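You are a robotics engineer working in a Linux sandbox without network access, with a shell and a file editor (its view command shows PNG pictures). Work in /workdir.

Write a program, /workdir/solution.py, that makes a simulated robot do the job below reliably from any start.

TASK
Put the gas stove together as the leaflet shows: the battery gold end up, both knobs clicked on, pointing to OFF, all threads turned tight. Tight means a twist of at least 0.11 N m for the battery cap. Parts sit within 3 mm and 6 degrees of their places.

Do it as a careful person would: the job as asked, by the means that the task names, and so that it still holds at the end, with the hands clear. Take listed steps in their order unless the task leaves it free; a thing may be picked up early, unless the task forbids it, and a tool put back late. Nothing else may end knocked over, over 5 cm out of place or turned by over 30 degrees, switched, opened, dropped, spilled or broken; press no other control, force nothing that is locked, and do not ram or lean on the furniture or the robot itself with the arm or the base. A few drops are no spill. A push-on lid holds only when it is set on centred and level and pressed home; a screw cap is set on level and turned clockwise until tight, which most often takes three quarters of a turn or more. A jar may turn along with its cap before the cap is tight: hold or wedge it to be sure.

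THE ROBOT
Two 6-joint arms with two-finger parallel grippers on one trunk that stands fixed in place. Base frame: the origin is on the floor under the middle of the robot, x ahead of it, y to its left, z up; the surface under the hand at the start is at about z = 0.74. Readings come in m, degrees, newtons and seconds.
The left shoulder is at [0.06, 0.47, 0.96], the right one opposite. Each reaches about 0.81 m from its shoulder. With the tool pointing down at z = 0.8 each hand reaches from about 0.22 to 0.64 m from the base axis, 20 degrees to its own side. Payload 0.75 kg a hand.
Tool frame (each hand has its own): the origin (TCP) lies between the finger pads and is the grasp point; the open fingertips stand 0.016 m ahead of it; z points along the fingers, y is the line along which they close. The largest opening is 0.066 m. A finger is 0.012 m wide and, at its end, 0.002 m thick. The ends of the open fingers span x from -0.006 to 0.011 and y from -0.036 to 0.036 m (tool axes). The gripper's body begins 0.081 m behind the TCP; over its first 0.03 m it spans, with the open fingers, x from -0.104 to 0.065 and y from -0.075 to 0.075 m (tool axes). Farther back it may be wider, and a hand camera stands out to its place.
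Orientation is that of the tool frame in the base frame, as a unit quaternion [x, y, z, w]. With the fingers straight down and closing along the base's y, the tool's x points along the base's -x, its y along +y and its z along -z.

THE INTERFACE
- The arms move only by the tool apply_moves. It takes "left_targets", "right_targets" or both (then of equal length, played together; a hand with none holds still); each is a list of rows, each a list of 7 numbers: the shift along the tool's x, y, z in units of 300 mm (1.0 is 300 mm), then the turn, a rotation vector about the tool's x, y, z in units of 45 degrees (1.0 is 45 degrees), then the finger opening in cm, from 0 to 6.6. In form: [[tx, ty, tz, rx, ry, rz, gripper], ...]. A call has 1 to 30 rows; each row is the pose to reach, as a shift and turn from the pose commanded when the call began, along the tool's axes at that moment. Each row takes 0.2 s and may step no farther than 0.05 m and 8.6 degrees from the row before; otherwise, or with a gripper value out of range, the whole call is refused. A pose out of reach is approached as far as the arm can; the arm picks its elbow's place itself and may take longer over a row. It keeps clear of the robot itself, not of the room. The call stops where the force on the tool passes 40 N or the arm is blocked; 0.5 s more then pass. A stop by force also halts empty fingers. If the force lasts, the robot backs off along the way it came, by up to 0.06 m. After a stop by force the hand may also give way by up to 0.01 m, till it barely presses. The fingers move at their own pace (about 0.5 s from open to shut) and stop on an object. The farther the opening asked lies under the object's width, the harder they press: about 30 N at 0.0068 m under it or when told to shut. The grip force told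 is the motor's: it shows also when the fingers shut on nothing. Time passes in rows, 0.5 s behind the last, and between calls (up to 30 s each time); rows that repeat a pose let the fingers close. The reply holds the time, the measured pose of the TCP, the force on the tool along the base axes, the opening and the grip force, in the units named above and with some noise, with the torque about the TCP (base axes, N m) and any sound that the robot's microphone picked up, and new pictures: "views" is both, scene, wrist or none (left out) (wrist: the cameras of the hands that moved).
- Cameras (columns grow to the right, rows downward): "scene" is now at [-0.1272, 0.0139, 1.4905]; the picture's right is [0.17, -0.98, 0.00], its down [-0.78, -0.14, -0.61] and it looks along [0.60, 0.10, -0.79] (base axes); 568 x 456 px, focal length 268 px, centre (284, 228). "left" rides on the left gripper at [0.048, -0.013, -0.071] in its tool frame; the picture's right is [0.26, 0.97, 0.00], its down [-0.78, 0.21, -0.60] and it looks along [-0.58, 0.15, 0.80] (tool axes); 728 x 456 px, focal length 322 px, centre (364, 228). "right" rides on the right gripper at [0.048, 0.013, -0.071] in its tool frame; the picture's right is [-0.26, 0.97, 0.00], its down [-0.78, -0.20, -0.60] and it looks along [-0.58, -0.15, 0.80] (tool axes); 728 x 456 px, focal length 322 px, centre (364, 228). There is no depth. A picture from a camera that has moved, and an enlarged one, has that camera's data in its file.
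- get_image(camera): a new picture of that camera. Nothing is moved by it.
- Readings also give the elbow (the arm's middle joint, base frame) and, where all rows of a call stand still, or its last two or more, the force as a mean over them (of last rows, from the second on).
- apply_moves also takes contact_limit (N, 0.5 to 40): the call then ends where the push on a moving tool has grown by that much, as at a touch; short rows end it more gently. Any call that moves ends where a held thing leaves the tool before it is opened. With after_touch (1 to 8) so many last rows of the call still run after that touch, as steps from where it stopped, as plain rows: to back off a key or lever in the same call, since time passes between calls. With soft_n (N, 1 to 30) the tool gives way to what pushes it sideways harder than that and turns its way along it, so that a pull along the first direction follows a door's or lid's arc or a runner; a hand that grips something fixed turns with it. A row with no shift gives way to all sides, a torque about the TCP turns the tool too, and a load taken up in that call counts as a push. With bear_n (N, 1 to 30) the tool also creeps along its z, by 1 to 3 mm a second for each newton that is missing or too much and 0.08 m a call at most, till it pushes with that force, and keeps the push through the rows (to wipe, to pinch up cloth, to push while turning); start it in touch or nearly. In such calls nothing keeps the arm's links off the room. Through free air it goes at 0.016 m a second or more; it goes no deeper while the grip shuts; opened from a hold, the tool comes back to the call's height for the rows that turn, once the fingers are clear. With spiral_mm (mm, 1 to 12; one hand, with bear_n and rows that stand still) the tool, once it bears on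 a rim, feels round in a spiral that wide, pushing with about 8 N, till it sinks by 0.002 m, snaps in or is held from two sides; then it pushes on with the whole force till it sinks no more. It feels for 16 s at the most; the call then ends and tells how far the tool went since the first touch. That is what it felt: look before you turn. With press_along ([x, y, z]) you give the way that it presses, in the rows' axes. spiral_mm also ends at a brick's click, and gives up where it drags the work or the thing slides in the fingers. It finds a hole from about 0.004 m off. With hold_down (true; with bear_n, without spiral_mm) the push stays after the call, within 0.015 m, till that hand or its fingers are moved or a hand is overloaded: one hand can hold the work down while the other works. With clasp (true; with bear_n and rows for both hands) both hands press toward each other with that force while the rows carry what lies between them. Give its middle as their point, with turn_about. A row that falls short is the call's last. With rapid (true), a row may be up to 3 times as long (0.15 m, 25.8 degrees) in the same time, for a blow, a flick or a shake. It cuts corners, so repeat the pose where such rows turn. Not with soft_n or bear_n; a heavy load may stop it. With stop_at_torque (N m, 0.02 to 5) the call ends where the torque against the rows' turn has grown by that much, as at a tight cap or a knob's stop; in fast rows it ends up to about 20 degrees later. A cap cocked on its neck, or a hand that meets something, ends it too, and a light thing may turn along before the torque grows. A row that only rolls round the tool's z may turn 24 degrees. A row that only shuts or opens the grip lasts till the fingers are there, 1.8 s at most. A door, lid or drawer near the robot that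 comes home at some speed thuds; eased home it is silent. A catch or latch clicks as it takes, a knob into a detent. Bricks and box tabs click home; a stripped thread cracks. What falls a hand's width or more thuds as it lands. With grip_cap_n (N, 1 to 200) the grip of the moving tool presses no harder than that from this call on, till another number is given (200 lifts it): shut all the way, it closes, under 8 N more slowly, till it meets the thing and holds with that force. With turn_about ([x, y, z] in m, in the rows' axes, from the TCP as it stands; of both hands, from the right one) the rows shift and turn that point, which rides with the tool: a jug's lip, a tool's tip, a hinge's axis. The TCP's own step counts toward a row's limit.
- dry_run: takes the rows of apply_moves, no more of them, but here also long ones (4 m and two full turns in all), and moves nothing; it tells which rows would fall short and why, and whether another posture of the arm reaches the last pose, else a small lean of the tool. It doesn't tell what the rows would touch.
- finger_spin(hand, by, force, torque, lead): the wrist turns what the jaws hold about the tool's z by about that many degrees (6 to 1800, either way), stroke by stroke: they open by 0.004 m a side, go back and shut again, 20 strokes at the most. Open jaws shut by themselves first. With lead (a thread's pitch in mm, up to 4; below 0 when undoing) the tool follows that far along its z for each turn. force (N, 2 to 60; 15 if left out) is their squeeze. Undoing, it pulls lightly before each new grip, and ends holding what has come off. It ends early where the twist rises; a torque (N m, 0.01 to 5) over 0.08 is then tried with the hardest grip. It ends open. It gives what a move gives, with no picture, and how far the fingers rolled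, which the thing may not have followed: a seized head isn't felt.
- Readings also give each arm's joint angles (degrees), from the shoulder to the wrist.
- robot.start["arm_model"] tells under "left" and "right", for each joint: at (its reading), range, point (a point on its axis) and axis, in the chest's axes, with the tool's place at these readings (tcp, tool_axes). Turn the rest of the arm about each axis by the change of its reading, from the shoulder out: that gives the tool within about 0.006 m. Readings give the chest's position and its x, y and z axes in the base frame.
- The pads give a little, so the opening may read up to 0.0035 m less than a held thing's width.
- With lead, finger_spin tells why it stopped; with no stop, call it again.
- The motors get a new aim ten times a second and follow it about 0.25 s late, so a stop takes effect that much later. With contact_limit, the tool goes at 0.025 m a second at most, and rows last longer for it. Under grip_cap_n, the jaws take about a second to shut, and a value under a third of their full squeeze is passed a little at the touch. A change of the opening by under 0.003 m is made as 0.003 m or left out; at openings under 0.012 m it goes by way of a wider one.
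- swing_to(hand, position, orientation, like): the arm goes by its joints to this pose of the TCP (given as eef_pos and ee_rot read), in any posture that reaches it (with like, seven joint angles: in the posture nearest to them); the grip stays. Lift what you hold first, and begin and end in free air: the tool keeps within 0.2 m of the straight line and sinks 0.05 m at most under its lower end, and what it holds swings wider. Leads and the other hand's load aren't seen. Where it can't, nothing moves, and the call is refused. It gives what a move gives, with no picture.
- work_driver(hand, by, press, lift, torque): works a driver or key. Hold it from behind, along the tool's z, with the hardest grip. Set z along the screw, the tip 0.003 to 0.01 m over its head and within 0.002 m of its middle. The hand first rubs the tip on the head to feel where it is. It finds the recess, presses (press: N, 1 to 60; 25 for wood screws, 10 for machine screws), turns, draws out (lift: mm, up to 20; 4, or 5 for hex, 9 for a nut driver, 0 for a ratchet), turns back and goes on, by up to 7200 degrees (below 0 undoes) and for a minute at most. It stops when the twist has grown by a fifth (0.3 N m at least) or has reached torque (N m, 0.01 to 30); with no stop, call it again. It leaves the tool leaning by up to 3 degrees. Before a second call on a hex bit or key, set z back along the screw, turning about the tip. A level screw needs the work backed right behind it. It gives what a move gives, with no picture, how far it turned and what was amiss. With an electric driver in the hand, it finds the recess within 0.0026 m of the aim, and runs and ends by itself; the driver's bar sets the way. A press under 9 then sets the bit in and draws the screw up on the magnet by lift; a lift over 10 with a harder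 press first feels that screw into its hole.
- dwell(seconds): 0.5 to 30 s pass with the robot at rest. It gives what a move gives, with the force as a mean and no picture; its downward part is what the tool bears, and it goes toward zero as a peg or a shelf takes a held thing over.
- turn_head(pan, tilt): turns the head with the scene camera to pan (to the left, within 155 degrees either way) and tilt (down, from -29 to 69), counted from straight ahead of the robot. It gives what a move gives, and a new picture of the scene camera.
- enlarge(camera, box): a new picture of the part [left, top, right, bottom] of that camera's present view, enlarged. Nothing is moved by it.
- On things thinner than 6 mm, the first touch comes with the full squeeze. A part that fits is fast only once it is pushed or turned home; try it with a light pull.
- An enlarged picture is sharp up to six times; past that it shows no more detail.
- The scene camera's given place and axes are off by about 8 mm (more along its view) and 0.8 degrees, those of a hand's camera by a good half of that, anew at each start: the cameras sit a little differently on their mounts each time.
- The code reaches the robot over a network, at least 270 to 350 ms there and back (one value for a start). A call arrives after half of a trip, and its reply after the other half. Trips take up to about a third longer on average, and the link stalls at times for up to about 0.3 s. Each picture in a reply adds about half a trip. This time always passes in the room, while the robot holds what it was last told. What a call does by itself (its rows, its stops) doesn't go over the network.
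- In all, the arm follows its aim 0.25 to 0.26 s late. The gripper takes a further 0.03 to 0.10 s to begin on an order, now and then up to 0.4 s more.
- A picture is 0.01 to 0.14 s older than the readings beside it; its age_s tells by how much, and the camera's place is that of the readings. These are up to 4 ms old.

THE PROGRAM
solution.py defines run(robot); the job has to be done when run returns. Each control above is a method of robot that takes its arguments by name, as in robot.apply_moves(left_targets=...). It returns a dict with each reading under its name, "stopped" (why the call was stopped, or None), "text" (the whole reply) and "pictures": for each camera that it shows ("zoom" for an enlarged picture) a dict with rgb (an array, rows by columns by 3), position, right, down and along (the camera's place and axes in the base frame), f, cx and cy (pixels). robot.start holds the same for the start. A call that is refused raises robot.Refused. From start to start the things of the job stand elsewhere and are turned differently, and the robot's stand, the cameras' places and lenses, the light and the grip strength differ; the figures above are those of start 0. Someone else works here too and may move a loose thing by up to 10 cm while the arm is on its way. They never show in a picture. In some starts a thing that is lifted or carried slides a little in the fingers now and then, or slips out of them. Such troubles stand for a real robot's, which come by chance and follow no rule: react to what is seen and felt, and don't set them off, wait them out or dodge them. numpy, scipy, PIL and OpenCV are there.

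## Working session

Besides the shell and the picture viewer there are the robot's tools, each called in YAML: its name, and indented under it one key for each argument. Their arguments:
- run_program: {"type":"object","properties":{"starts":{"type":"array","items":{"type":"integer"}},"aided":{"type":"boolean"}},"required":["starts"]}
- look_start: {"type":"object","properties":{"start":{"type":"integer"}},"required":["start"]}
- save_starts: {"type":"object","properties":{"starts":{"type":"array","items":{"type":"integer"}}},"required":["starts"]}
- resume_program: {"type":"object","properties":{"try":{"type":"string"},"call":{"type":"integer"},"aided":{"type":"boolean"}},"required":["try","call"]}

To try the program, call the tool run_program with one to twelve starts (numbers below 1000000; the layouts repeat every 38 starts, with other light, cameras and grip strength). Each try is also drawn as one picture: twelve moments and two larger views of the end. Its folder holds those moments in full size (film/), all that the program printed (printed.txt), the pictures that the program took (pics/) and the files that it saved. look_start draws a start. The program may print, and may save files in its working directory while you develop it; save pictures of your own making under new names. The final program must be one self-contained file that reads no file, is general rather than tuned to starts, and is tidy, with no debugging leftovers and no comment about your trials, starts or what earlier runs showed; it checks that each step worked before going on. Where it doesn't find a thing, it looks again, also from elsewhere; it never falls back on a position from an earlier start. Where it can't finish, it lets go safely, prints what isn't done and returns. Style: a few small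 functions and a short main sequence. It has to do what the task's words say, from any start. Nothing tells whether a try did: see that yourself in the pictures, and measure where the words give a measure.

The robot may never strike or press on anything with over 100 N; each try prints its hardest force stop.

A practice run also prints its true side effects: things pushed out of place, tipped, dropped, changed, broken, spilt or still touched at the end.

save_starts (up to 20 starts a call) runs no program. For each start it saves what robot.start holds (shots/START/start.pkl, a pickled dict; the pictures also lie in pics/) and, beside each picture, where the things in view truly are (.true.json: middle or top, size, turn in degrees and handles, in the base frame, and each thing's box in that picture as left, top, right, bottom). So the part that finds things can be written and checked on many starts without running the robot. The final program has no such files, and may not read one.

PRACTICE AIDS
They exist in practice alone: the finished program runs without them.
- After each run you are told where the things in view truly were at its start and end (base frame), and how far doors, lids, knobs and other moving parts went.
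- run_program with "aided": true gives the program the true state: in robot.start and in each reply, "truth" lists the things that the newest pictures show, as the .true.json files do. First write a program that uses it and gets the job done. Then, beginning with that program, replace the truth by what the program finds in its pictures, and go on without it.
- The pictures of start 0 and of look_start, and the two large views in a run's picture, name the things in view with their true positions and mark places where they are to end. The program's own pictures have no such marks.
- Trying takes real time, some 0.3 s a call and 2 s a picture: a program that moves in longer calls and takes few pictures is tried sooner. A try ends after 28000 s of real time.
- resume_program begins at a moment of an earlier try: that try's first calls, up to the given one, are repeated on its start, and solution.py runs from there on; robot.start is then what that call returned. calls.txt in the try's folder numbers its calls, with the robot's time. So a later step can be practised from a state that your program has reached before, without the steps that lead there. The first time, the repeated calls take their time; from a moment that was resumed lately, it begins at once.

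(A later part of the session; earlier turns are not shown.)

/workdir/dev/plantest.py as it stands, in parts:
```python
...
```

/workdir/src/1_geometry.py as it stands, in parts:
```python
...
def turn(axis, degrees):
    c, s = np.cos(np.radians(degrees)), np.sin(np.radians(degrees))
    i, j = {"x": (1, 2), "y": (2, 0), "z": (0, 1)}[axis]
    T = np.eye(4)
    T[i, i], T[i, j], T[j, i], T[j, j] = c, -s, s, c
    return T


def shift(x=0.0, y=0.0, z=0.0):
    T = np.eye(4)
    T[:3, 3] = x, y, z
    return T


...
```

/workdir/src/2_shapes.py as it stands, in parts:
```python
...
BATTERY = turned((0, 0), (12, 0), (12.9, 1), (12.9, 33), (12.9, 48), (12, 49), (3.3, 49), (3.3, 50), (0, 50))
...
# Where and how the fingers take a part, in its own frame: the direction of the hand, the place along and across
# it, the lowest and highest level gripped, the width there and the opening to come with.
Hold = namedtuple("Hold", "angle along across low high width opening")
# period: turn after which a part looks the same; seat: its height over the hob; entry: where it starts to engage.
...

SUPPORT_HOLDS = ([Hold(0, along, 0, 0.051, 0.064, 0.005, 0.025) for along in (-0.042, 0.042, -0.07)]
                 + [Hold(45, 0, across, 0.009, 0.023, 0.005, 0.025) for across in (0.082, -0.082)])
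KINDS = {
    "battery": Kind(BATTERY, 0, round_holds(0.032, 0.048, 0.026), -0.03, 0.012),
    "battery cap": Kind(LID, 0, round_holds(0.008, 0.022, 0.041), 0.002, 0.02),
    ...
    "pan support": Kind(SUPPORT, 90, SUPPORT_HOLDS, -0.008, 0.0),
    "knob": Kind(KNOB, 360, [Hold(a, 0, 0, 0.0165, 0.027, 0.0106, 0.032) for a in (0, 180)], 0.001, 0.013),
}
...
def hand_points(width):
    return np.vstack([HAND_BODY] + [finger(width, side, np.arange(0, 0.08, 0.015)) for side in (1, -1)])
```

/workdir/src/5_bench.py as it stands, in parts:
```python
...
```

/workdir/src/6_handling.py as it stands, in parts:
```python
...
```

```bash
    found, _, weight, seen = view.nearest_edges(T, edges, 2)
    near = norm(found - view.normals(T, edges)[0], axis=1) < 1.3
    return (weight * near).sum() / max(seen.sum(), 0.2 * len(edges), 1)


def refine(view, shape, poses, offsets, slack, floor=-1.0):
    """The best fit of the shape from among the poses with their offsets, and how well it is seen."""
    starts = []
    blur = round(float(np.clip(0.001 * view.f / norm(poses[0][:3, 3] - view.pose[:3, 3]), 0.5, 3)) * 2) / 2
    for T in poses:
        edges = shape.outline(carry(inv(T), view.pose[:3, 3]), floor)
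        scores = view.scan(T, edges[edges[:, 7] > 0], offsets, blur)
        starts.append((scores.max(), shift(*offsets[scores.argmax()]) @ T))
    starts = [T for _, T in sorted(starts, key=lambda start: -start[0])[:3]]
    fits = [fit(view, lambda eye: shape.outline(eye, floor), T, slack, (2 + 1.5 * blur, 2 + blur / 2, 2, 2))[0]
            for T in starts]
    return max(((T, support_of(view, shape, T, floor)) for T in fits), key=lambda result: result[1])


def match_holes(''')
a=p.index('def fit('); b=p.index('def support_of')
p=p[:a]+'''def fit(view, outline, T, slack, reaches=(5, 3, 2, 2)):
    """Moves the pose T, within its slack, until the outline lies on the view's edges.

    Returns the pose, its information matrix and the share of the outline that was found.
    """
    start, x, prior = T, np.zeros(6), np.diag(np.maximum(slack, 1e-6) ** -2.0)
    for reach in reaches:
        edges = outline(carry(inv(T), view.pose[:3, 3]))
        found, across, weight, seen = view.nearest_edges(T, edges, reach)
        miss, *moved = [((view.pixel(carry(start @ twist(x + dx), edges[:, :3])) - found) * across).sum(1)
                        for dx in np.vstack([np.zeros(6), 1e-5 * np.eye(6)])]
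        J, dx = (moved - miss).T / 1e-5, np.zeros(6)
        for scale in reach * np.array([1, 0.5, 0.3, 0.25, 0.25]):
            w = weight / (1 + ((miss + J @ dx) / scale) ** 2) ** 2
            information = J.T @ (J * w[:, None]) + prior
            dx = -np.linalg.solve(information, J.T @ (w * miss) + prior @ x)
        x = x + dx
        T = start @ twist(x)
    return T, information, (weight * (abs(miss + J @ dx) < 1)).sum() / max(seen.sum(), 1)


'''+p[b:]
p+='''def locate_stove(view, stove, reach):
    rough, holes = match_holes(view, stove, reach)
    pose, information, _ = fit(view, lambda eye: STOVE_EDGES, rough, [0.01] * 3 + [0.05] * 3)
    return pose, information, holes


'''+s[s.index('def table_view'):s.index('def bearing')]
open('/workdir/src/3_pictures.py','w').write(p)
E
cat > src/4_arm.py <<'E'
# ---------------------------------------------------------------- arms

FRICTION = np.array([0.21, 0.7, 0.35, 0.12, 0.03, 0.25])     # degrees by which a moving joint trails its aim


class Arm:
    """One arm, driven in true poses: its joint offsets, sag and friction are made up for."""

    def __init__(self, robot, side):
        self.robot, self.side = robot, side
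        self.offsets, self.mount_error, self.trail = np.zeros((3, 6))
        self.grip, self.droop, self.sightings, self.fingertips = OPEN, np.zeros(3), [], None
        self.take(robot.start)
        self.mount = inv(self.read) @ camera_pose(robot.start["pictures"][side])
        self.anchor()

    def take(self, reply):
        self.reply = reply
        self.read = shift(*reply[self.side + "_eef_pos"])
        self.read[:3, :3] = Rotation.from_quat(reply[self.side + "_ee_rot"]).as_matrix()
        self.joints = inverse(self.side, self.read)
        self.width = reply[self.side + "_width"]
        self.force = np.array(reply[self.side + "_wrist_force"])

    @property
    def pose(self):
        return forward(self.side, self.joints + self.offsets)

    def sag(self, q):
        reach = forward(self.side, q) @ [0, 0, -0.1, 1]
        return np.array([0, 2.3 * norm(reach[:2] - shoulder(self.side)[:2]), 0.6, 0, 0.1, 0])

    def anchor(self):
        """An absolute command to stay, after which the arm's aim is known again."""
        self.aim, self.wanted = forward(self.side, self.joints - self.sag(self.joints)), self.joints
        try:
            self.take(self.robot.swing_to(hand=self.side, position=self.aim[:3, 3].tolist(),
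                                          orientation=Rotation.from_matrix(self.aim[:3, :3]).as_quat().tolist()))
            self.adrift = False
        except self.robot.Refused:
            self.adrift = True

    def send(self, aims, **options):
        """Plays the aims, 30 at a time; tells why the arm stopped, if it did."""
        for first in range(0, len(aims), 30):
            steps = [untwist(inv(self.aim) @ aim) for aim in aims[first:first + 30]]
            rows = [[*map(float, s[:3] / 0.3), *map(float, np.degrees(s[3:]) / 45), 100 * self.grip] for s in steps]
            self.take(self.robot.apply_moves(**{self.side + "_targets": rows}, **options))
            self.aim = aims[first:first + 30][-1]
            if self.reply["stopped"]:
                note("STOPPED", self.reply["stopped"])
                self.aim, self.wanted = self.read, self.joints
                return self.reply["stopped"]
            if "out of reach" in self.reply["text"]:
                note("OUT OF REACH", self.reply["text"][-200:])
                self.anchor()
                return "out of reach"

    def move(self, *goals, step=0.035, angle=7.0, rest=0, learn=0.0, **options):
        """Straight from goal to goal; the share learn of the miss at the end is made up for from then on."""
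        aims, pose = [self.aim], shift(*self.droop) @ forward(self.side, self.wanted + self.offsets)
        for goal in goals:
            for pose in between(pose, goal, step, angle):
                q = inverse(self.side, shift(*-self.droop) @ pose) - self.offsets
                self.trail, self.wanted = np.clip(self.trail + 4 * (q - self.wanted), -FRICTION, FRICTION), q
                aims += between(aims[-1], forward(self.side, q - self.sag(q) + self.trail), 0.048, 8.4)
        stopped = self.send(aims[1:] + aims[-1:] * rest, **options)
        if not stopped:
            self.droop = np.clip(self.droop + learn * (self.pose - pose)[:3, 3], -0.012, 0.012)
        return stopped

    def settle(self, goal, within=0.001, tries=4):
        """Goes to a goal close by and mends the miss."""
        for _ in range(tries):
            stopped = self.move(goal, step=0.008, angle=3, learn=0.6)
            if stopped or norm((self.pose - goal)[:3, 3] * [1, 1, 0.5]) < within:
                break
        note("  settle", _ + 1, (self.pose - goal)[:3, 3] * 1e3)
        return stopped

    def set_grip(self, width, **options):
        self.grip = max(width, 0.0)
        return self.send([self.aim] * 3, **options)

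    def look(self):
        picture = self.robot.get_image(camera=self.side)["pictures"][self.side]
        view = View(picture, self.pose @ self.mount @ twist(self.mount_error))
        for side in (1, -1) * bool(self.fingertips):
            knuckle = grid((-0.022, 0.027), side * (self.width / 2 + np.array([0, 0.038])), (-0.05, -0.037))
            for points in finger(self.width, side, (-0.0005, 0.055)), knuckle:
                view.hide(carry(self.pose, points))
        return view


def parked(side):
    return tool((0.30, 0.47 * SIDE[side], 1.13))


def sight_fingers(arm, view):
    """Measures where the camera sits from the open fingers in its picture."""
    edges = np.vstack([finger_edges(1), finger_edges(-1)])
    nominal = view.pose @ inv(arm.mount)
    fits = [fit(view, lambda eye: edges, nominal @ shift(*offset), [0.005] * 3 + [0.003] * 3, (20, 10, 5, 3, 2))
            for offset in grid((-0.005, 0, 0.005), (-0.003, 0.003), (-0.006, 0, 0.006))]
    pose, _, share = max(fits, key=lambda result: result[2])
    note("fingers", arm.side, share, untwist(inv(nominal) @ pose)[:3] * 1e3)
    if share > 0.6:
        arm.fingertips = list(carry(inv(view.pose) @ pose, (0.004, 0, 0.016)))


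def sight_stove(arm, stove):
    view = arm.look()
    pose, information, holes = locate_stove(view, stove, 0.055)
    if holes >= 3:
        about_tool = inv(pose) @ arm.pose
        play = [untwist(about_tool @ twist(v) @ inv(about_tool)) for v in np.diag([0.0005] * 3 + [0.0015] * 3)]
        whiten = inv(np.linalg.cholesky(inv(information) + np.transpose(play) @ play))
        arm.sightings.append((arm.joints, inv(view.pose) @ pose, whiten))
    return holes >= 3


def calibrate(arms, stove):
    """Joint offsets, camera mounts and the stove's place that explain what the hands' cameras saw."""
    def unpack(x):
        for k, arm in enumerate(arms):
            arm.offsets, arm.mount_error = x[12 * k:12 * k + 6], x[12 * k + 6:12 * k + 12]
        return shift(x[-3], x[-2], HOB) @ turn("z", x[-1])

    def misfit(x):
        placed, out = unpack(x), [(x - mean) / spread]
        for arm in arms:
            mount = arm.mount @ twist(arm.mount_error)
            if arm.fingertips:
                out.append((carry(mount, arm.fingertips) - (0.004, 0, 0.016)) / 0.0005)
            for q, seen, whiten in arm.sightings:
                out.append(whiten @ untwist(inv(forward(arm.side, q + arm.offsets) @ mount @ seen) @ placed))
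        return np.concatenate(out)

    spread = np.r_[np.tile([1, 1, 1, 2, 2, 3] + [0.005] * 3 + [0.005] * 3, len(arms)), 0.02, 0.02, 1]
    mean = np.r_[np.zeros(12 * len(arms)), stove[:2, 3], heading(stove)]
    start = np.r_[np.concatenate([np.r_[arm.offsets, arm.mount_error] for arm in arms]), mean[-3:]]
    return unpack(least_squares(misfit, start, x_scale=spread, loss="soft_l1", max_nfev=15).x)


E
cat > src/5_bench.py <<'E'
# ---------------------------------------------------------------- the bench

class Part:
    def __init__(self, name, pose):
        self.name, self.kind, self.pose, self.fitted = name, KINDS[name], pose, False


def gripping(hold, tilt):
    """The tool's pose in the frame of the part that it holds."""
    half, t = (hold.high - hold.low) / 2, np.radians(tilt)
    back = max((half - 0.005 * abs(np.sin(t))) / np.cos(t), 0.001)
    return (turn("z", hold.angle) @ tool((hold.along, hold.across, hold.low + half), 0, tilt)
            @ shift(-0.0039 + 0.076 * back, 0, back - 0.016))


def viewing(grasp, part):
    """The pose from which the hand looks at a part before it takes it and after it has let go."""
    away = 0.04 + 0.5 * part.kind.shape.radius
    return shift(z=away / 2) @ grasp @ shift(z=-away / 2)


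Plan = namedtuple("Plan", "cost arm hold tilt source target")


class Bench:
    """The arms, the stove and the parts, as far as they are known."""

    def __init__(self, robot):
        self.robot, self.parts = robot, []
        self.arms = [Arm(robot, side) for side in SIDE]
        for arm in self.arms:
            arm.move(parked(arm.side))
        self.scene = table_view(robot)
        seen, _, holes = locate_stove(self.scene, shift(0.5, 0, HOB), 0.4)
        if holes < 6:
            raise Trouble("the stove is not in sight")
        self.stove = shift(seen[0, 3], seen[1, 3], HOB) @ turn("z", heading(seen))
        for arm, burner in zip(self.arms, BURNERS):
            self.survey(arm, carry(self.stove, (*burner, 0)))
        self.scene.pose = self.stove @ inv(seen) @ self.scene.pose

    def survey(self, arm, burner):
        """Looks at the hob from several sides to learn how the arm and its camera are off."""
        for back, up, swing, tilt in ((0.12, 0.17, 0, 0), (0.10, 0.11, 50, 0), (0.10, 0.11, -50, 0), (0.11, 0.05, 0, 40),
                                      (0.07, 0.20, 20, -15), (0.10, 0.07, -25, 15), (0.08, 0.08, 25, 5)):
            azimuth = bearing(arm.side, burner) + swing
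            arm.move(tool(burner + carry(turn("z", azimuth), (-back, 0, up)), azimuth, tilt), rest=1)
            if not arm.fingertips and not arm.sightings:
                sight_fingers(arm, arm.look())
                self.stove = calibrate(self.arms, self.stove)
            if sight_stove(arm, self.stove):
                self.stove = calibrate(self.arms, self.stove)
        arm.move(shift(z=0.1) @ arm.pose, parked(arm.side))
        note(arm.side, len(arm.sightings), arm.offsets, arm.mount_error[:3] * 1e3, np.degrees(arm.mount_error[3:]), self.stove[:3, 3] * 1e3)

    def clearance(self, points, *spared):
        """The least distance (over the last but one axis) of the points from all but the things at the spared poses."""
        x, y, z = np.moveaxis(carry(inv(self.stove), points), -1, 0)
        gaps = [z + HOB - TABLE, np.maximum(points[..., 0] - 0.18, points[..., 2] - 0.83), 0.65 - y,
                np.maximum.reduce([abs(x) - 0.135, abs(y) - 0.25, z]),
                np.maximum.reduce([0.18 + 0.3 * z - x, abs(y + 0.03) - 0.26, z - 0.2])]
        fixtures = [(WELL, 0.017, 0.012), ((0.1, -0.26), 0.02, -0.02)]
        fixtures += [(place, 0.01, 0.02) for place in BURNERS] + [(place, 0.003, 0.013) for place in STEMS]
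        things = [(self.stove @ shift(*place), radius, height) for place, radius, height in fixtures]
        things += [(part.pose, part.kind.shape.radius, part.kind.shape.height) for part in self.parts]
        for pose, radius, height in things:
            if all(apart(pose, other) > 0.012 for other in spared):
                way = points - pose[:3, 3]
                gaps.append(np.maximum(np.hypot(way[..., 0], way[..., 1]) - radius, way[..., 2] - height))
        return np.minimum.reduce(gaps).min(-1)

    def stance(self, arm, part, hold, tilt, pose, sweep=0):
        """The cost of the best way to hold the part at this pose, and the pose turned accordingly."""
        period = part.kind.period
        first = 0 if period else bearing(arm.side, pose[:3, 3]) - heading(pose)
        frames = [pose @ turn("z", first + a) for a in (range(0, 360, period) if period else range(-105, 106, 15))]
        grip = gripping(hold, tilt)
        lifted = [turn("z", -sweep) @ grip, turn("z", sweep) @ grip, shift(z=0.03) @ grip]
        tools = np.array([[frame @ T for T in lifted] for frame in frames])
        reach = norm(tools[..., :3, 3] - HAND * tools[..., :3, 2] - shoulder(arm.side), axis=2).max(1)
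        rolls = abs(np.array([roll(arm.side, T) for T in tools[:, 2]]))
        if not ((reach < 0.596) & (rolls < 160)).any():
            return np.inf, pose
        points = np.vstack([carry(T, hand_points(hold.opening)) for T in lifted[:1 + bool(sweep)] + [viewing(grip, part)]])
        room = self.clearance(np.array([carry(frame, points) for frame in frames]), pose, part.pose)
        costs = (rolls / 100) ** 2 + 300 * np.maximum(0.012 - room, 0) + 40 * np.maximum(reach - 0.56, 0)
        costs[(reach > 0.596) | (rolls > 160) | (room < 0.002)] = np.inf
        return costs.min(), frames[costs.argmin()]

    def plans(self, part, source, target, sweep=0):
        """Ways to take the part from the source to the target with one hand, the best first."""
        found = []
        for arm, hold, tilt in itertools.product(self.arms, part.kind.holds, (-30, -15, 0, 10, 20, 30, 38, 45, 52)):
            put, seat = self.stance(arm, part, hold, tilt, target, sweep)
            take, start = self.stance(arm, part, hold, tilt, source) if put < np.inf else (put, None)
            if take < np.inf:
                overhang = np.hypot(hold.along, hold.across) * 20
                found.append(Plan(put + take + (tilt / 35) ** 2 + overhang, arm, hold, tilt, start, seat))
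        return sorted(found, key=lambda plan: plan.cost)

    def free_spots(self, part):
        """Places on the hob and on the table where the part can be put down on its way."""
        shape = part.kind.shape
        spots = [(x, y, 0) for x, y in grid((-0.09, -0.03), np.arange(-0.18, 0.19, 0.06))
                 if x - shape.radius > -0.132 and abs(y) + shape.radius < 0.245]
        spots += [(x, y, TABLE - HOB) for x, y in grid([-0.205], np.arange(-0.24, 0.25, 0.06)) if shape.radius < 0.04]
        spots += [(x, y, TABLE - HOB) for x, y in grid((-0.12, 0), (-0.45, -0.37, 0.37, 0.45))]
        body = circle(0, 0, 0.012, shape.radius)[:, :3]
        spots = [self.stove @ shift(*spot) for spot in spots]
        return [spot for spot in spots if apart(spot, part.pose) > 0.04
                and self.clearance(carry(spot, np.vstack([body, body * [0.5, 0.5, 1]])), part.pose) > 0.0115]

    def route(self, part, seat, sweep):
        """The next carry of the part: to its seat or, where no hand can do that well, to a spot between."""
        best = (self.plans(part, part.pose, seat, sweep) or [None])[0]
        cost, direct = best.cost if best else np.inf, True
        if cost > 7:
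            for spot in self.free_spots(part):
                for angle in (0, 45)[:1 + bool(part.kind.period)]:
                    halt = spot @ turn("z", angle)
                    second = self.plans(part, halt, seat, sweep)
                    first = second and second[0].cost + 3 < cost and self.plans(part, part.pose, halt)
                    if first and first[0].cost + second[0].cost + 3 < cost:
                        best, cost, direct = first[0], first[0].cost + second[0].cost + 3, False
        if not best:
            raise Trouble("no hand can get at it")
        note("plan", part.name, best.arm.side, "direct" if direct else "relay", round(cost, 1), best.hold[:3], best.tilt, best.source[:3, 3] * 1e3, round(heading(best.source)), best.target[:3, 3] * 1e3, round(heading(best.target)))
        return best, direct

    def travel(self, arm, goal, part=None, held=None):
        """Up, across and down to the goal, no higher than the things on the way need."""
        for other in self.arms:
            if other is not arm and apart(other.pose, parked(other.side)) > 0.03:
                self.travel(other, parked(other.side))
        start, points = arm.pose, hand_points(OPEN if part is None else arm.width)
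        spared = [] if part is None else [part.pose]
        if part is not None:
            points = np.vstack([points, carry(held, circle(0, 0, 0, part.kind.shape.radius)[:, :3])])
        corners = [start, goal]
        for k, end in enumerate([start, goal]):
            x, y, _ = carry(inv(self.stove), end[:3, 3])
            if x > 0.08 and abs(y) > 0.25 and apart(start, goal) > 0.15:
                corners.insert(1 if k == 0 else -1, shift(0.05 - x) @ end)
        path = [start]
        for A, B in zip(corners, corners[1:]):
            swing = roll(arm.side, B) + bearing(arm.side, B[:3, 3]) - roll(arm.side, A) - bearing(arm.side, A[:3, 3])
            middle = between(A, shift(*B[:3, 3]) @ turn("z", -swing) @ shift(*-B[:3, 3]) @ B, 1, 360)[0]
            steps = between(A, middle, min(0.025, max(apart(A, B), 0.001) * 10 / max(abs(swing), 1)), 7)
            path += [shift(*T[:3, 3]) @ turn("z", swing * (k + 1) / len(steps)) @ shift(*-T[:3, 3]) @ T
                     for k, T in enumerate(steps)]
        top = max(start[2, 3], goal[2, 3])
        for height in np.arange(min(top, 1.0), 1.01, 0.01):
            raised = [shift(z=max(height - T[2, 3], 0)) @ T for T in path]
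            cloud = np.array([carry(T, points) for T in raised])
            if self.clearance(cloud, *spared).min() > min(0.018, self.clearance(cloud + [0, 0, 0.1], *spared).min() - 0.002):
                break
        stopped = arm.move(*raised, goal)
        if stopped:
            raise Trouble(f"the {arm.side} arm was stopped: {stopped}")
        if arm.adrift:
            arm.anchor()


E
cat > src/6_handling.py <<'E'
# ---------------------------------------------------------------- handling

def inspect(arm, part, expected, radius=0.012, slack=(0.003, 0.003, 0.003, 0.005, 0.005), floor=-1.0):
    """The pose of the part as the hand's camera sees it near the expected one, and how well it is seen."""
    span = np.arange(-radius, radius + 1e-6, 0.0015)
    turns = (-8, -4, 0, 4, 8) if part.kind.period else [0]
    poses = [shift(z=z) @ expected @ turn("z", a) for z in (-0.003, 0, 0.003) for a in turns]
    view = arm.look()
    pose, share = refine(view, part.kind.shape, poses, grid(span, span, [0]), [*slack, 0.05 * bool(part.kind.period)], floor)
    note("  inspect", part.name, share, (pose - expected)[:3, 3] * 1e3, "lean", lean(pose), "turn", wrap(heading(pose) - heading(expected)))
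    show(view, part.kind.shape, pose, floor)
    return pose, share


def pick(bench, part, plan):
    """Takes the part; gives its pose in the tool's frame."""
    arm, hold, grip = plan.arm, plan.hold, gripping(plan.hold, plan.tilt)
    arm.grip = OPEN
    bench.travel(arm, viewing(plan.source @ grip, part))
    seen, share = inspect(arm, part, plan.source)
    if share < 0.5:
        raise Trouble("it is not where it was seen")
    seen = shift(*seen[:3, 3]) @ turn("z", heading(seen))
    arm.grip = hold.opening
    arm.move(shift(z=part.kind.shape.height - hold.low + 0.012) @ seen @ grip, step=0.015)
    arm.settle(shift(z=part.kind.shape.height - hold.low + 0.004) @ seen @ grip, 0.0013)
    arm.settle(shift(z=0.004) @ seen @ grip, 0.0015, 1)
    arm.settle(seen @ grip, 0.0013, 2)
    before = arm.pose
    arm.set_grip(hold.width - 0.009, grip_cap_n=200)
    held = inv(arm.pose) @ seen
    note("  gripped", arm.width, (arm.pose - before)[:3, 3] * 1e3)
    held = shift(y=(inv(grip) @ turn("z", hold.angle) @ shift(hold.along, hold.across))[1, 3]
                 - (held @ turn("z", hold.angle) @ shift(hold.along, hold.across))[1, 3]) @ held
    if not hold.width - 0.0055 < arm.width < hold.width + 0.003:
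        raise Trouble("the fingers did not close on it")
    return held


def sight_held(bench, arm, part, held, seat):
    """The part's pose in the fingers and the seat's pose, both from one picture."""
    view, shape = arm.look(), part.kind.shape
    span = np.arange(-0.006, 0.0061, 0.0015)
    expected = arm.pose @ held
    offsets = grid(span, [0], span) @ arm.pose[:3, :3].T
    pose, share = refine(view, shape, [expected], offsets, [0.002, 0.001, 0.002, 0.03, 0.04, 0.02 * bool(part.kind.period)])
    show(view, shape, pose)
    view.hide(carry(pose, shape.edges[:, :3])) if shape is not SUPPORT else None
    edges = STOVE_EDGES.copy()
    local = inv(seat) @ bench.stove
    edges[:, :3], edges[:, 3:6] = carry(local, edges[:, :3]), edges[:, 3:6] @ local[:3, :3].T
    target, information, found = fit(view, lambda eye: edges, seat, [0.0007, 0.0007, 0.0004, 0.001, 0.001, 0.002], (6, 4, 2, 2))
    note("  held", share, (inv(expected) @ pose)[:3, 3] * 1e3, np.degrees(untwist(inv(expected) @ pose)[3:]), "seat", found, (target - seat)[:3, 3] * 1e3, np.sqrt(np.diag(inv(information)))[:3] * 1e3)
    if share < 0.4:
        raise Trouble("it is not in the fingers")
    return inv(arm.pose) @ pose, target


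def height_over(arm, goal):
    return arm.pose[2, 3] - goal[2, 3]


def insert(arm, goal, depth, enough):
    """Lowers the held part into its seat, feeling round if it stands on the rim."""
    arm.settle(shift(z=depth + 0.006) @ goal, 0.0012, 2)
    arm.settle(shift(z=depth + 0.003) @ goal, 0.0008, 3)
    arm.move(shift(z=-0.002) @ goal, step=0.002)
    note("  down", (arm.pose - goal)[:3, 3] * 1e3, arm.force)
    for radius in (0.002, 0.003, 0.0045, 0.006):
        if height_over(arm, goal) < enough:
            return True
        level = max(height_over(arm, goal) - 0.004, -0.002)
        arm.move(*[shift(*point) @ goal for point in circle(0, 0, level, radius, 10)[:, :3]])
        arm.move(shift(z=-0.002) @ goal, step=0.002)
        note("  wiggle", radius, (arm.pose - goal)[:3, 3] * 1e3, arm.force)
    return height_over(arm, goal) < enough


def let_go(arm, part, plan):
    arm.move(arm.pose)
    arm.set_grip(plan.hold.opening)
    grasp = arm.pose
    arm.move(shift(z=part.kind.shape.height - plan.hold.low + 0.005) @ grasp, step=0.008)
    arm.grip = OPEN
    arm.move(viewing(grasp, part))


def screw(bench, arm, part, plan, seat):
    grip = gripping(plan.hold, plan.tilt)
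    centre = shift(*(arm.pose @ inv(grip))[:3, 3])
    middle = bearing(arm.side, seat[:3, 3])
    half = max(a for a in range(10, 61, 5) if a == 10 or
               norm((centre @ turn("z", middle + a) @ grip @ shift(z=-HAND))[:3, 3] - shoulder(arm.side)) < 0.596)
    start, total = heading(plan.target), 0
    while total < 800:
        centre[2, 3] = (arm.pose @ inv(grip))[2, 3]
        for a in np.array_split(np.linspace(start, middle - half, int((start - middle + half) / 4) + 2)[1:], 2):
            arm.move(*[shift(z=-0.002) @ centre @ turn("z", b) @ grip for b in a])
            at = arm.pose @ inv(grip)
            note("  stroke", round(total), round(heading(at) - a[-1], 2), (at - seat)[:3, 3] * 1e3, arm.force, arm.reply[arm.side + "_wrist_torque"], arm.width, arm.reply["text"][arm.reply["text"].find("sound"):][:60] if "sound" in arm.reply["text"] else "")
        total += start - middle + half
        arm.move(arm.pose)
        arm.set_grip(plan.hold.opening)
        start = middle + half
        arm.move(*[centre @ turn("z", b) @ grip for b in np.linspace(middle - half, start, 9)])
        seen, _ = inspect(arm, part, centre, 0.004)
        centre = shift(*seen[:3, 3])
        note("  cap", (centre - seat)[:3, 3] * 1e3, [(t["centre"], t["yaw"], t["tilt"]) for t in arm.robot.enlarge(camera=arm.side, box=[200, 0, 560, 225])["truth"] if t["name"] == "battery cap"])
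        arm.settle(centre @ turn("z", start) @ grip, 0.0015, 2)
        arm.set_grip(0, grip_cap_n=10)


def fit_part(bench, part, place):
    kind = part.kind
    seat = bench.stove @ shift(*place, kind.seat) @ turn("z", 45 * (kind.shape is SUPPORT))
    while not part.fitted:
        plan, direct = bench.route(part, seat, 20 * (kind.shape is LID))
        arm = plan.arm
        held = pick(bench, part, plan)
        depth = kind.entry - kind.seat if direct else 0
        bench.travel(arm, shift(z=depth + 0.012) @ plan.target @ inv(held), part, held)
        held, target = sight_held(bench, arm, part, held, plan.target)
        goal = target @ inv(held)
        if kind.shape is BATTERY and direct:
            insert(arm, shift(z=0.014) @ goal, depth - 0.014, 0.01)
        elif kind.shape is LID and direct:
            insert(arm, shift(z=0.006) @ goal, depth - 0.006, 0.004)
            screw(bench, arm, part, plan, target)
        elif kind.shape is KNOB and direct:
            insert(arm, shift(z=0.003) @ goal, depth - 0.003, 0.004)
            for z in (0.004, 0.008, 0.012, 0.016, 0.02):
                arm.move(shift(z=-z) @ goal, step=0.002)
                note("  press", (arm.pose - goal)[:3, 3] * 1e3, arm.force, arm.reply["text"][-80:])
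        else:
            insert(arm, goal, depth, 0.002)
        let_go(arm, part, plan)
        floor = max(-kind.seat, 0) + 0.012 * (kind.shape is BATTERY) if direct else -1
        seen, share = inspect(arm, part, plan.target, 0.006, (0.003, 0.003, 0.003, 0.05, 0.05), floor)
        part.pose, part.fitted = shift(*seen[:3, 3]) @ turn("z", heading(seen)), direct


NAMES = {"igniter battery": "battery", "stove knob": "knob", "large burner base": "large base", "small burner base": "small base"}


def run(robot):
    bench = Bench(robot)
    for t in robot.start["truth"]:
        name = NAMES.get(t["name"], t["name"])
        if name in KINDS:
            bench.parts.append(Part(name, shift(*t["centre"][:2], TABLE) @ turn("z", t["yaw"] + (45 if name == "pan support" else 90))))
    for name, place in STEPS:
        target = bench.stove @ shift(*place)
        part = min((p for p in bench.parts if p.name == name and not p.fitted), key=lambda p: abs(p.pose[1, 3] - 3 * (target[1, 3] - bench.stove[1, 3])))
        try:
            fit_part(bench, part, place)
        except Trouble as trouble:
            print("not done:", name, trouble)
            for arm in bench.arms:
                arm.set_grip(OPEN)
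                arm.move(shift(z=0.08) @ arm.pose)
    for arm in bench.arms:
        bench.travel(arm, parked(arm.side))
E
cat >> dev/wrap.py <<'E'
_SHOWN = []
def show(view, shape, T, floor=-1.0):
    _SHOWN.append((len(_LOG) - 1, view.pixel(carry(T, shape.outline(carry(inv(T), view.pose[:3, 3]), floor)[:, :3])).astype('f4')))
    _pickle.dump(_SHOWN, open('shown.pkl', 'wb'))
E
python - <<'E'
s=open('/workdir/dev/wrap.py').read()
s=s.replace("    print('[%d]' % (len(_LOG) - 1), *a)","    print('[%d]' % (len(_LOG) - 1), *[round(float(x), 4 if abs(x) < .1 else 2) if isinstance(x, float) else x for x in a], file=_NOTES, flush=True)")
s=s.replace("_LOG = []\n","_LOG = []\n_NOTES = open('notes.txt', 'w')\n")
open('/workdir/dev/wrap.py','w').write(s)
E
cat > build.sh <<'E'
#!/bin/bash
cd /workdir; cat src/[1-9]_*.py > dev/all.py; cat dev/all.py dev/wrap.py > solution.py; python -m py_compile solution.py
E
chmod +x build.sh; ./build.sh
cat > dev/plantest.py <<'E'
import sys,time,json,pickle
exec(open('/workdir/dev/all.py').read())
np.set_printoptions(suppress=True,linewidth=200,precision=0)
LOGS=[]
def note(*a): LOGS.append(a)
class A:
    def __init__(s,side): s.side=side
for s in map(int,sys.argv[1:]):
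    th=json.load(open(f'/workdir/shots/{s}/pics/000_scene.true.json'))['things']
    b=Bench.__new__(Bench); b.arms=[A('left'),A('right')]; b.parts=[]
    c=[t for t in th if t['name']=='gas stove'][0]['centre']; b.stove=shift(c[0],c[1]+.011,HOB)
    for t in th:
        name=NAMES.get(t['name'],t['name'])
        if name in KINDS: b.parts.append(Part(name,shift(*t['centre'][:2],TABLE)@turn('z',t['yaw']+(45 if name=='pan support' else 90))))
    out=[]; t0=time.time()
    for name,place in STEPS:
        c=[p for p in b.parts if p.name==name and not p.fitted]
        if not c: out.append('?'); continue
        part=max(c,key=lambda p:p.pose[1,3]*np.sign(place[1])); kind=part.kind
        seat=b.stove@shift(*place,kind.seat)@turn('z',45*(kind.shape is SUPPORT)); o=''
        for k in range(4):
            try: plan,direct=b.route(part,seat,20*(kind.shape is LID))
            except Trouble: o+='XXXX '+name; break
            o+='%s%d(%.0f)'%(plan.arm.side[0],plan.tilt,plan.cost)+('R' if plan.hold.angle==45 else ''); part.pose=plan.target
            if direct: break
        part.fitted=True; part.pose=seat; out.append(o)
    print(s,' '.join(out),round(time.time()-t0),flush=True)
E
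(python dev/plantest.py $(seq 0 2 37) > /tmp/p0 & python dev/plantest.py $(seq 1 2 37) > /tmp/p1; wait); cat /tmp/p0 /tmp/p1 | sort -n
```

```text
0 l-30(6) l20(3) l0(5) r10(5) r-15(2)l30(1) l30(3) r0(3)l10(2) l30(3) r0(3)l0(1) l30(3) l45(6)Rl0(1) r20(1) l20(1) r20(1) 6
1 XXXX battery l38(3) l0(5) r10(5) r0(1)l10(1) l52(3) r0(3)l10(2) l52(5) l38(3) l52(4) l38(2) r30(2) l0(1) r10(1) 3
2 XXXX battery r38(3) l10(5) r0(5) r45(4) l10(1)r10(1) r52(5) l0(4)r30(3) r52(4) l10(3)r10(2) l10(1) r38(2) l20(1) r0(2) 4
3 l-30(7) l20(2) l0(5) r10(5) r0(1)l0(1) l30(2) r0(3)l10(2) l38(4) l20(2) l30(3) l10(1) r10(1) l10(1) l10(1) 4
4 XXXX battery l38(4) l0(5) r10(5) r0(1)l30(1) l45(4) r0(3)l30(3) l52(5) l20(2) r45(4) l20(2) r10(1) l0(0) l10(2) 3
5 l-30(6) l20(3) l0(5) r10(5) r0(1)l0(1) l30(2) r0(3)l10(2) l30(3) l20(3) l30(3) l38(3) r10(1) l20(1) l0(1) 3
6 XXXX battery r52(5) l20(6) r20(6) r20(2)l30(1) l10(2)r30(1) r20(4)l20(3) l0(4)r30(3) r20(3)l30(2) l0(3)r30(2) l45(3) r38(2) l10(1) r-15(2) 7
7 XXXX battery l20(3) l0(5) r0(5) r0(1)l20(1) l45(3) r20(4)l0(2) l45(4) l20(4) l0(3)r10(1) l10(1) r0(1) l-15(3) l10(2) 5
8 XXXX battery r45(4) l0(5) r0(5) r0(1)l20(1) l45(2) r20(4)l0(2) l45(5) l10(2) r20(2) l30(2) r10(1) l0(2) r-15(2) 4
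9 XXXX battery l52(5) l20(6) r20(6) r0(1)l30(1) l0(1)r30(1) r0(3)l30(3) l0(4)r30(3) l52(5) l0(3)r30(2) l38(2) r20(1) l10(2) r10(1) 5
10 XXXX battery r30(3) l0(5) r0(5) r52(4) l52(4) r52(5) l52(6) r52(5) l52(5) l0(1) r0(1) l-15(2) r0(1) 1
11 XXXX battery l20(4) l0(5) r0(5) r0(1)l20(1) l45(3) r20(4)l0(2) l45(4) l30(4) r30(3) l20(1) r10(1) l0(2) r10(0) 4
12 XXXX battery r45(4) l10(5) r10(5) r20(2)l20(1) l20(2)r20(1) r10(4)l20(2) l20(5)r20(2) l45(4) r38(3) l30(2) r10(1) l10(1) r0(2) 5
13 XXXX battery r45(4) l10(5) r10(5) r20(2)l20(1) l20(2)r20(1) r10(4)l20(2) l20(5)r20(2) l45(3) r45(3) l38(3) r30(2) l0(5) r0(2) 5
14 XXXX battery r38(3) l10(5) r0(5) r52(3) l0(1)r10(1) r52(5) l0(4)r10(2) r52(4) r38(3) l45(3) r20(1) l-15(2) r0(0) 3
15 XXXX battery l52(4) l10(5) r30(6) r0(1)l20(1) l10(1)r30(1) r0(3)l20(2) l10(4)r30(3) l52(5) l0(3)r30(2) l20(1) r38(3) l0(1) l-15(1)l38(1) 7
16 XXXX battery r45(4) l10(5) r10(5) r0(1)l10(1) l0(1)r10(1) r0(3)l10(2) l0(4)r10(2) l45(4) l0(3)r20(2) l10(1) r20(1) l0(1) r0(2) 7
17 XXXX battery l52(5) l20(6) r20(6) r0(1)l20(1) l0(1)r20(1) r0(3)l20(3) l0(4)r20(3) r0(3)l30(2) l0(3)r30(2) l45(3) r30(2) l10(1) l0(1)r10(0) 7
18 XXXX battery l30(4) l0(5) r0(5) r52(4) l52(4) r52(5) l52(5) r52(5) l52(5) l10(1) r30(2) l0(1) r0(1) 1
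19 XXXX battery l20(3) l0(5) r0(5) r0(1)l0(1) l45(3) r0(4)l0(2) l45(5) l20(5) l45(3) l0(1) r20(1) l0(0) r10(1) 4
20 l0(4) l10(2) l0(5) r20(6) l38(2) l20(2) r0(3)l10(2) l20(3) l10(2) l20(4) l38(2) r30(2) l10(0) l0(2) 2
21 l-30(6) l10(3) l0(5) r10(5) r10(1)l10(1) l30(2) r0(3)l10(2) l30(3) l30(4) l30(3) l30(2) r38(2) l0(2) r10(2) 3
22 XXXX battery l38(3) l0(5) r10(5) r10(1)l10(1) l52(3) r10(4)l10(2) l52(5) l52(4) l52(4) l38(2) r10(1) l0(2) r20(1) 3
23 XXXX battery r38(3) l10(5) r0(5) r52(4) l0(1)r10(1) r52(5) l0(4)r10(2) r52(4) r10(2) l20(1) r30(2) l20(1) r0(1) 3
24 XXXX battery l20(4) l0(5) r0(5) r0(1)l20(1) l45(3) r0(4)l10(2) l45(4) l20(4) l45(3) l10(1) r10(1) l0(2) r10(1) 4
25 XXXX battery r38(3) l10(5) r0(5) r52(3) r38(2) r52(5) l0(4)r10(2) r52(4) l10(3)r10(1) l10(1) r20(1) l20(1) r0(0) 3
26 l-30(9) l10(3) l0(5) r10(5) r0(1)l0(1) l30(2) r0(3)l10(2) l30(4) l20(2) r30(2) l0(1) r30(2) l0(0) l0(2) 4
27 XXXX battery r45(4) l10(5) r10(5) r0(2)l10(1) l20(2)r20(1) r10(4)l20(2) l0(4)r10(2) l45(4) r30(2) l38(3) r20(1) l0(0) XXXX knob 7
28 XXXX battery l45(4) l10(5) r10(5) r20(2)l20(1) l20(2)r20(1) r10(4)l20(2) l20(5)r20(2) l52(5) r52(6) l20(1) r20(1) l0(1) r-15(4) 5
29 XXXX battery l30(3) l0(5) r20(6) l45(3) l45(3) r0(3)l0(2) l45(4) l30(2) r38(3) l10(1) r38(3) l20(0) XXXX knob 5
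30 XXXX battery r38(3) l10(5) r0(5) r52(3) l10(1)r10(1) r52(5) l10(4)r10(2) r52(4) r38(3) l30(2) r10(1) l-15(3)l20(1) r10(2) 4
31 l-30(7) l10(3) l0(5) r10(5) r-15(2)l30(1) l30(2) r0(3)l10(2) l30(4) l20(2) l38(3) l10(1) r30(2) l0(2) r30(3) 3
32 XXXX battery r38(3) l10(5) r0(5) r45(4) l0(1)r30(1) r52(5) r20(3) r52(5) r10(2) l52(5) r0(1) l10(2) r20(2) 2
33 l-30(6) l20(3) l0(5) r10(5) r0(1)l0(1) l30(2) r0(3)l10(2) l30(3) l10(2) l30(3) l20(1) r30(2) l0(2) l0(1) 3
34 XXXX battery r30(4) l0(5) r0(5) r52(4) l52(4) r52(5) l52(6) r52(5) l52(5) l0(1) r0(1) l0(2) r-15(1) 1
35 XXXX battery r38(3) l10(5) r0(5) r52(3) l0(1)r10(1) r52(5) l0(4)r10(2) r52(4) l0(3)r10(1) l38(3) r20(2) l20(1) r0(0) 4
36 XXXX battery r38(3) l10(5) r0(5) r45(4) l0(1)r30(1) r52(5) l0(4)r30(3) r52(4) r10(1) l20(1) r20(1) l20(1) r10(1) 3
37 XXXX battery l30(3) l0(5) r20(6) r0(1)l0(1) l45(2) r0(3)l0(2) l45(4) l38(3) l45(3) l10(1) r30(2) l0(0) l10(1) 3
```

```bash
cd /workdir && python - <<'E'
import re
def sub(f,a,b,n=1):
    s=open(f).read(); assert a in s,(f,a); open(f,'w').write(s.replace(a,b))
f='src/2_shapes.py'
sub(f,'''# it, the lowest and highest level gripped, the width there and the opening to come with.
Hold = namedtuple("Hold", "angle along across low high width opening")''','''# it, the lowest and highest level gripped, the width there, the opening to come with and how much worse it is.
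Hold = namedtuple("Hold", "angle along across low high width opening cost", defaults=[0])''')
sub(f,'''SUPPORT_HOLDS = ([Hold(0, along, 0, 0.051, 0.064, 0.005, 0.025) for along in (-0.042, 0.042, -0.07)]
                 + [Hold(45, 0, across, 0.009, 0.023, 0.005, 0.025) for across in (0.082, -0.082)])''',
'''SUPPORT_HOLDS = ([Hold(0, along, 0, 0.051, 0.064, 0.005, 0.025, cost) for along, cost in ((-0.042, 0), (0.042, 0.5), (-0.07, 2))]
                 + [Hold(45, 0, across, 0.009, 0.023, 0.005, 0.025, 5) for across in (0.082, -0.082)])
KNOB_HOLDS = ([Hold(angle, 0, 0, 0.0165, 0.027, 0.0106, 0.026) for angle in (0, 180)]
              + [Hold(angle, 0, 0, 0.004, 0.014, 0.0356, 0.052, 2) for angle in range(0, 360, 45)])''')
sub(f,'[Hold(a, 0, 0, 0.0165, 0.027, 0.0106, 0.032) for a in (0, 180)]','KNOB_HOLDS')
sub(f,'0.026), -0.03, 0.012)','0.026), -0.016, 0.012)')
sub(f,'np.arange(0, 0.08, 0.015)','np.arange(0.007, 0.08, 0.014)')
f='src/5_bench.py'
sub(f,'''                overhang = np.hypot(hold.along, hold.across) * 20
                found.append(Plan(put + take + (tilt / 35) ** 2 + overhang, arm, hold, tilt, start, seat))''','''                found.append(Plan(put + take + (tilt / 28) ** 2 + hold.cost, arm, hold, tilt, start, seat))''')
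sub(f,'if cost > 7:','if cost > 5:')
sub(f,'''                for angle in (0, 45)[:1 + bool(part.kind.period)]:
                    halt = spot @ turn("z", angle)''','''                for angle in {0: [0], 90: [0, 45], 360: [0, 90, 180, 270]}[part.kind.period]:
                    halt = spot @ turn("z", angle)''')
sub(f,'costs = (rolls / 100) ** 2','costs = (rolls / 120) ** 2')
f='src/6_handling.py'
sub(f,'insert(arm, shift(z=0.014) @ goal, depth - 0.014, 0.01)','insert(arm, goal, depth, 0.01)')
sub(f,'''        seen, share = inspect(arm, part, plan.target, 0.006,''','''        if kind.shape is BATTERY and direct:
            note("battery", [(t["centre"], t["tilt"]) for t in arm.robot.get_image(camera=arm.side)["truth"] if t["name"] == "igniter battery"])
            plan, floor = plan._replace(target=shift(z=-0.014) @ plan.target), 0.042
        seen, share = inspect(arm, part, plan.target, 0.006,''')
E
./build.sh; (python dev/plantest.py $(seq 0 2 37) > /tmp/p0 & python dev/plantest.py $(seq 1 2 37) > /tmp/p1; wait); cat /tmp/p0 /tmp/p1 | sort -n | awk '{print $1,$2,$3,$12,$13,$14,$15,$16}' | column -c 200
```

```text
bash: column: command not found
```

run_program:
  starts: [29]
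  aided: true

```text
start 29: the program ran to its end; ended at 798 s after 440 calls; force stops 0; side effects: none; picture: runs/009_start29/film.png
truly, at the start (base frame, m): drip ring middle [0.55, -0.264, 0.748], turned 84.0 degrees; large burner base middle [0.301, -0.204, 0.752], turned -91.0 degrees; large flame ring middle [0.333, -0.325, 0.749], turned 31.0 degrees; large burner cap middle [0.329, -0.097, 0.748], turned 48.0 degrees; pan support middle [0.753, -0.344, 0.772], turned 109.0 degrees; drip ring middle [0.445, 0.481, 0.748], turned 88.0 degrees; small burner base middle [0.303, 0.492, 0.752], turned -143.0 degrees; small flame ring middle [0.371, 0.635, 0.749], turned 24.0 degrees; small burner cap middle [0.279, 0.192, 0.748], turned 82.0 degrees; pan support middle [0.665, 0.475, 0.772], turned 98.0 degrees; igniter battery middle [0.313, 0.262, 0.765], turned 175.0 degrees; stove knob middle [0.342, 0.051, 0.754], turned 3.0 degrees; stove knob middle [0.331, 0.131, 0.754], turned -145.0 degrees; battery cap middle [0.308, -0.025, 0.752], turned 74.0 degrees; gas stove middle [0.515, 0.089, 0.785], turned -90.0 degrees
truly, at the end (base frame, m): drip ring middle [0.54, -0.035, 0.818], turned 151.0 degrees; large burner base middle [0.54, 0.234, 0.826], turned -47.0 degrees; large flame ring middle [0.327, -0.313, 0.749], turned 32.0 degrees; large burner cap middle [0.539, 0.235, 0.838], turned 57.0 degrees; pan support middle [0.541, -0.034, 0.835], turned -180.0 degrees; drip ring middle [0.539, 0.235, 0.818], turned 78.0 degrees; small burner base middle [0.54, -0.034, 0.826], turned 106.0 degrees; small flame ring middle [0.372, 0.634, 0.749], turned 24.0 degrees; small burner cap middle [0.54, -0.035, 0.838], turned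 34.0 degrees; pan support middle [0.541, 0.234, 0.835], turned 90.0 degrees; stove knob middle [0.415, 0.039, 0.824], turned -90.0 degrees; stove knob middle [0.415, 0.161, 0.824], turned -90.0 degrees; battery cap middle [0.585, 0.1, 0.822], turned 39.0 degrees
not done: large base it is not in the fingers
not done: large flame ring the right arm was stopped: stopped in row 5 (right hand): the held thing left the tool; the commanded pose is now the measured one
not done: small flame ring the left arm was stopped: out of reach
```

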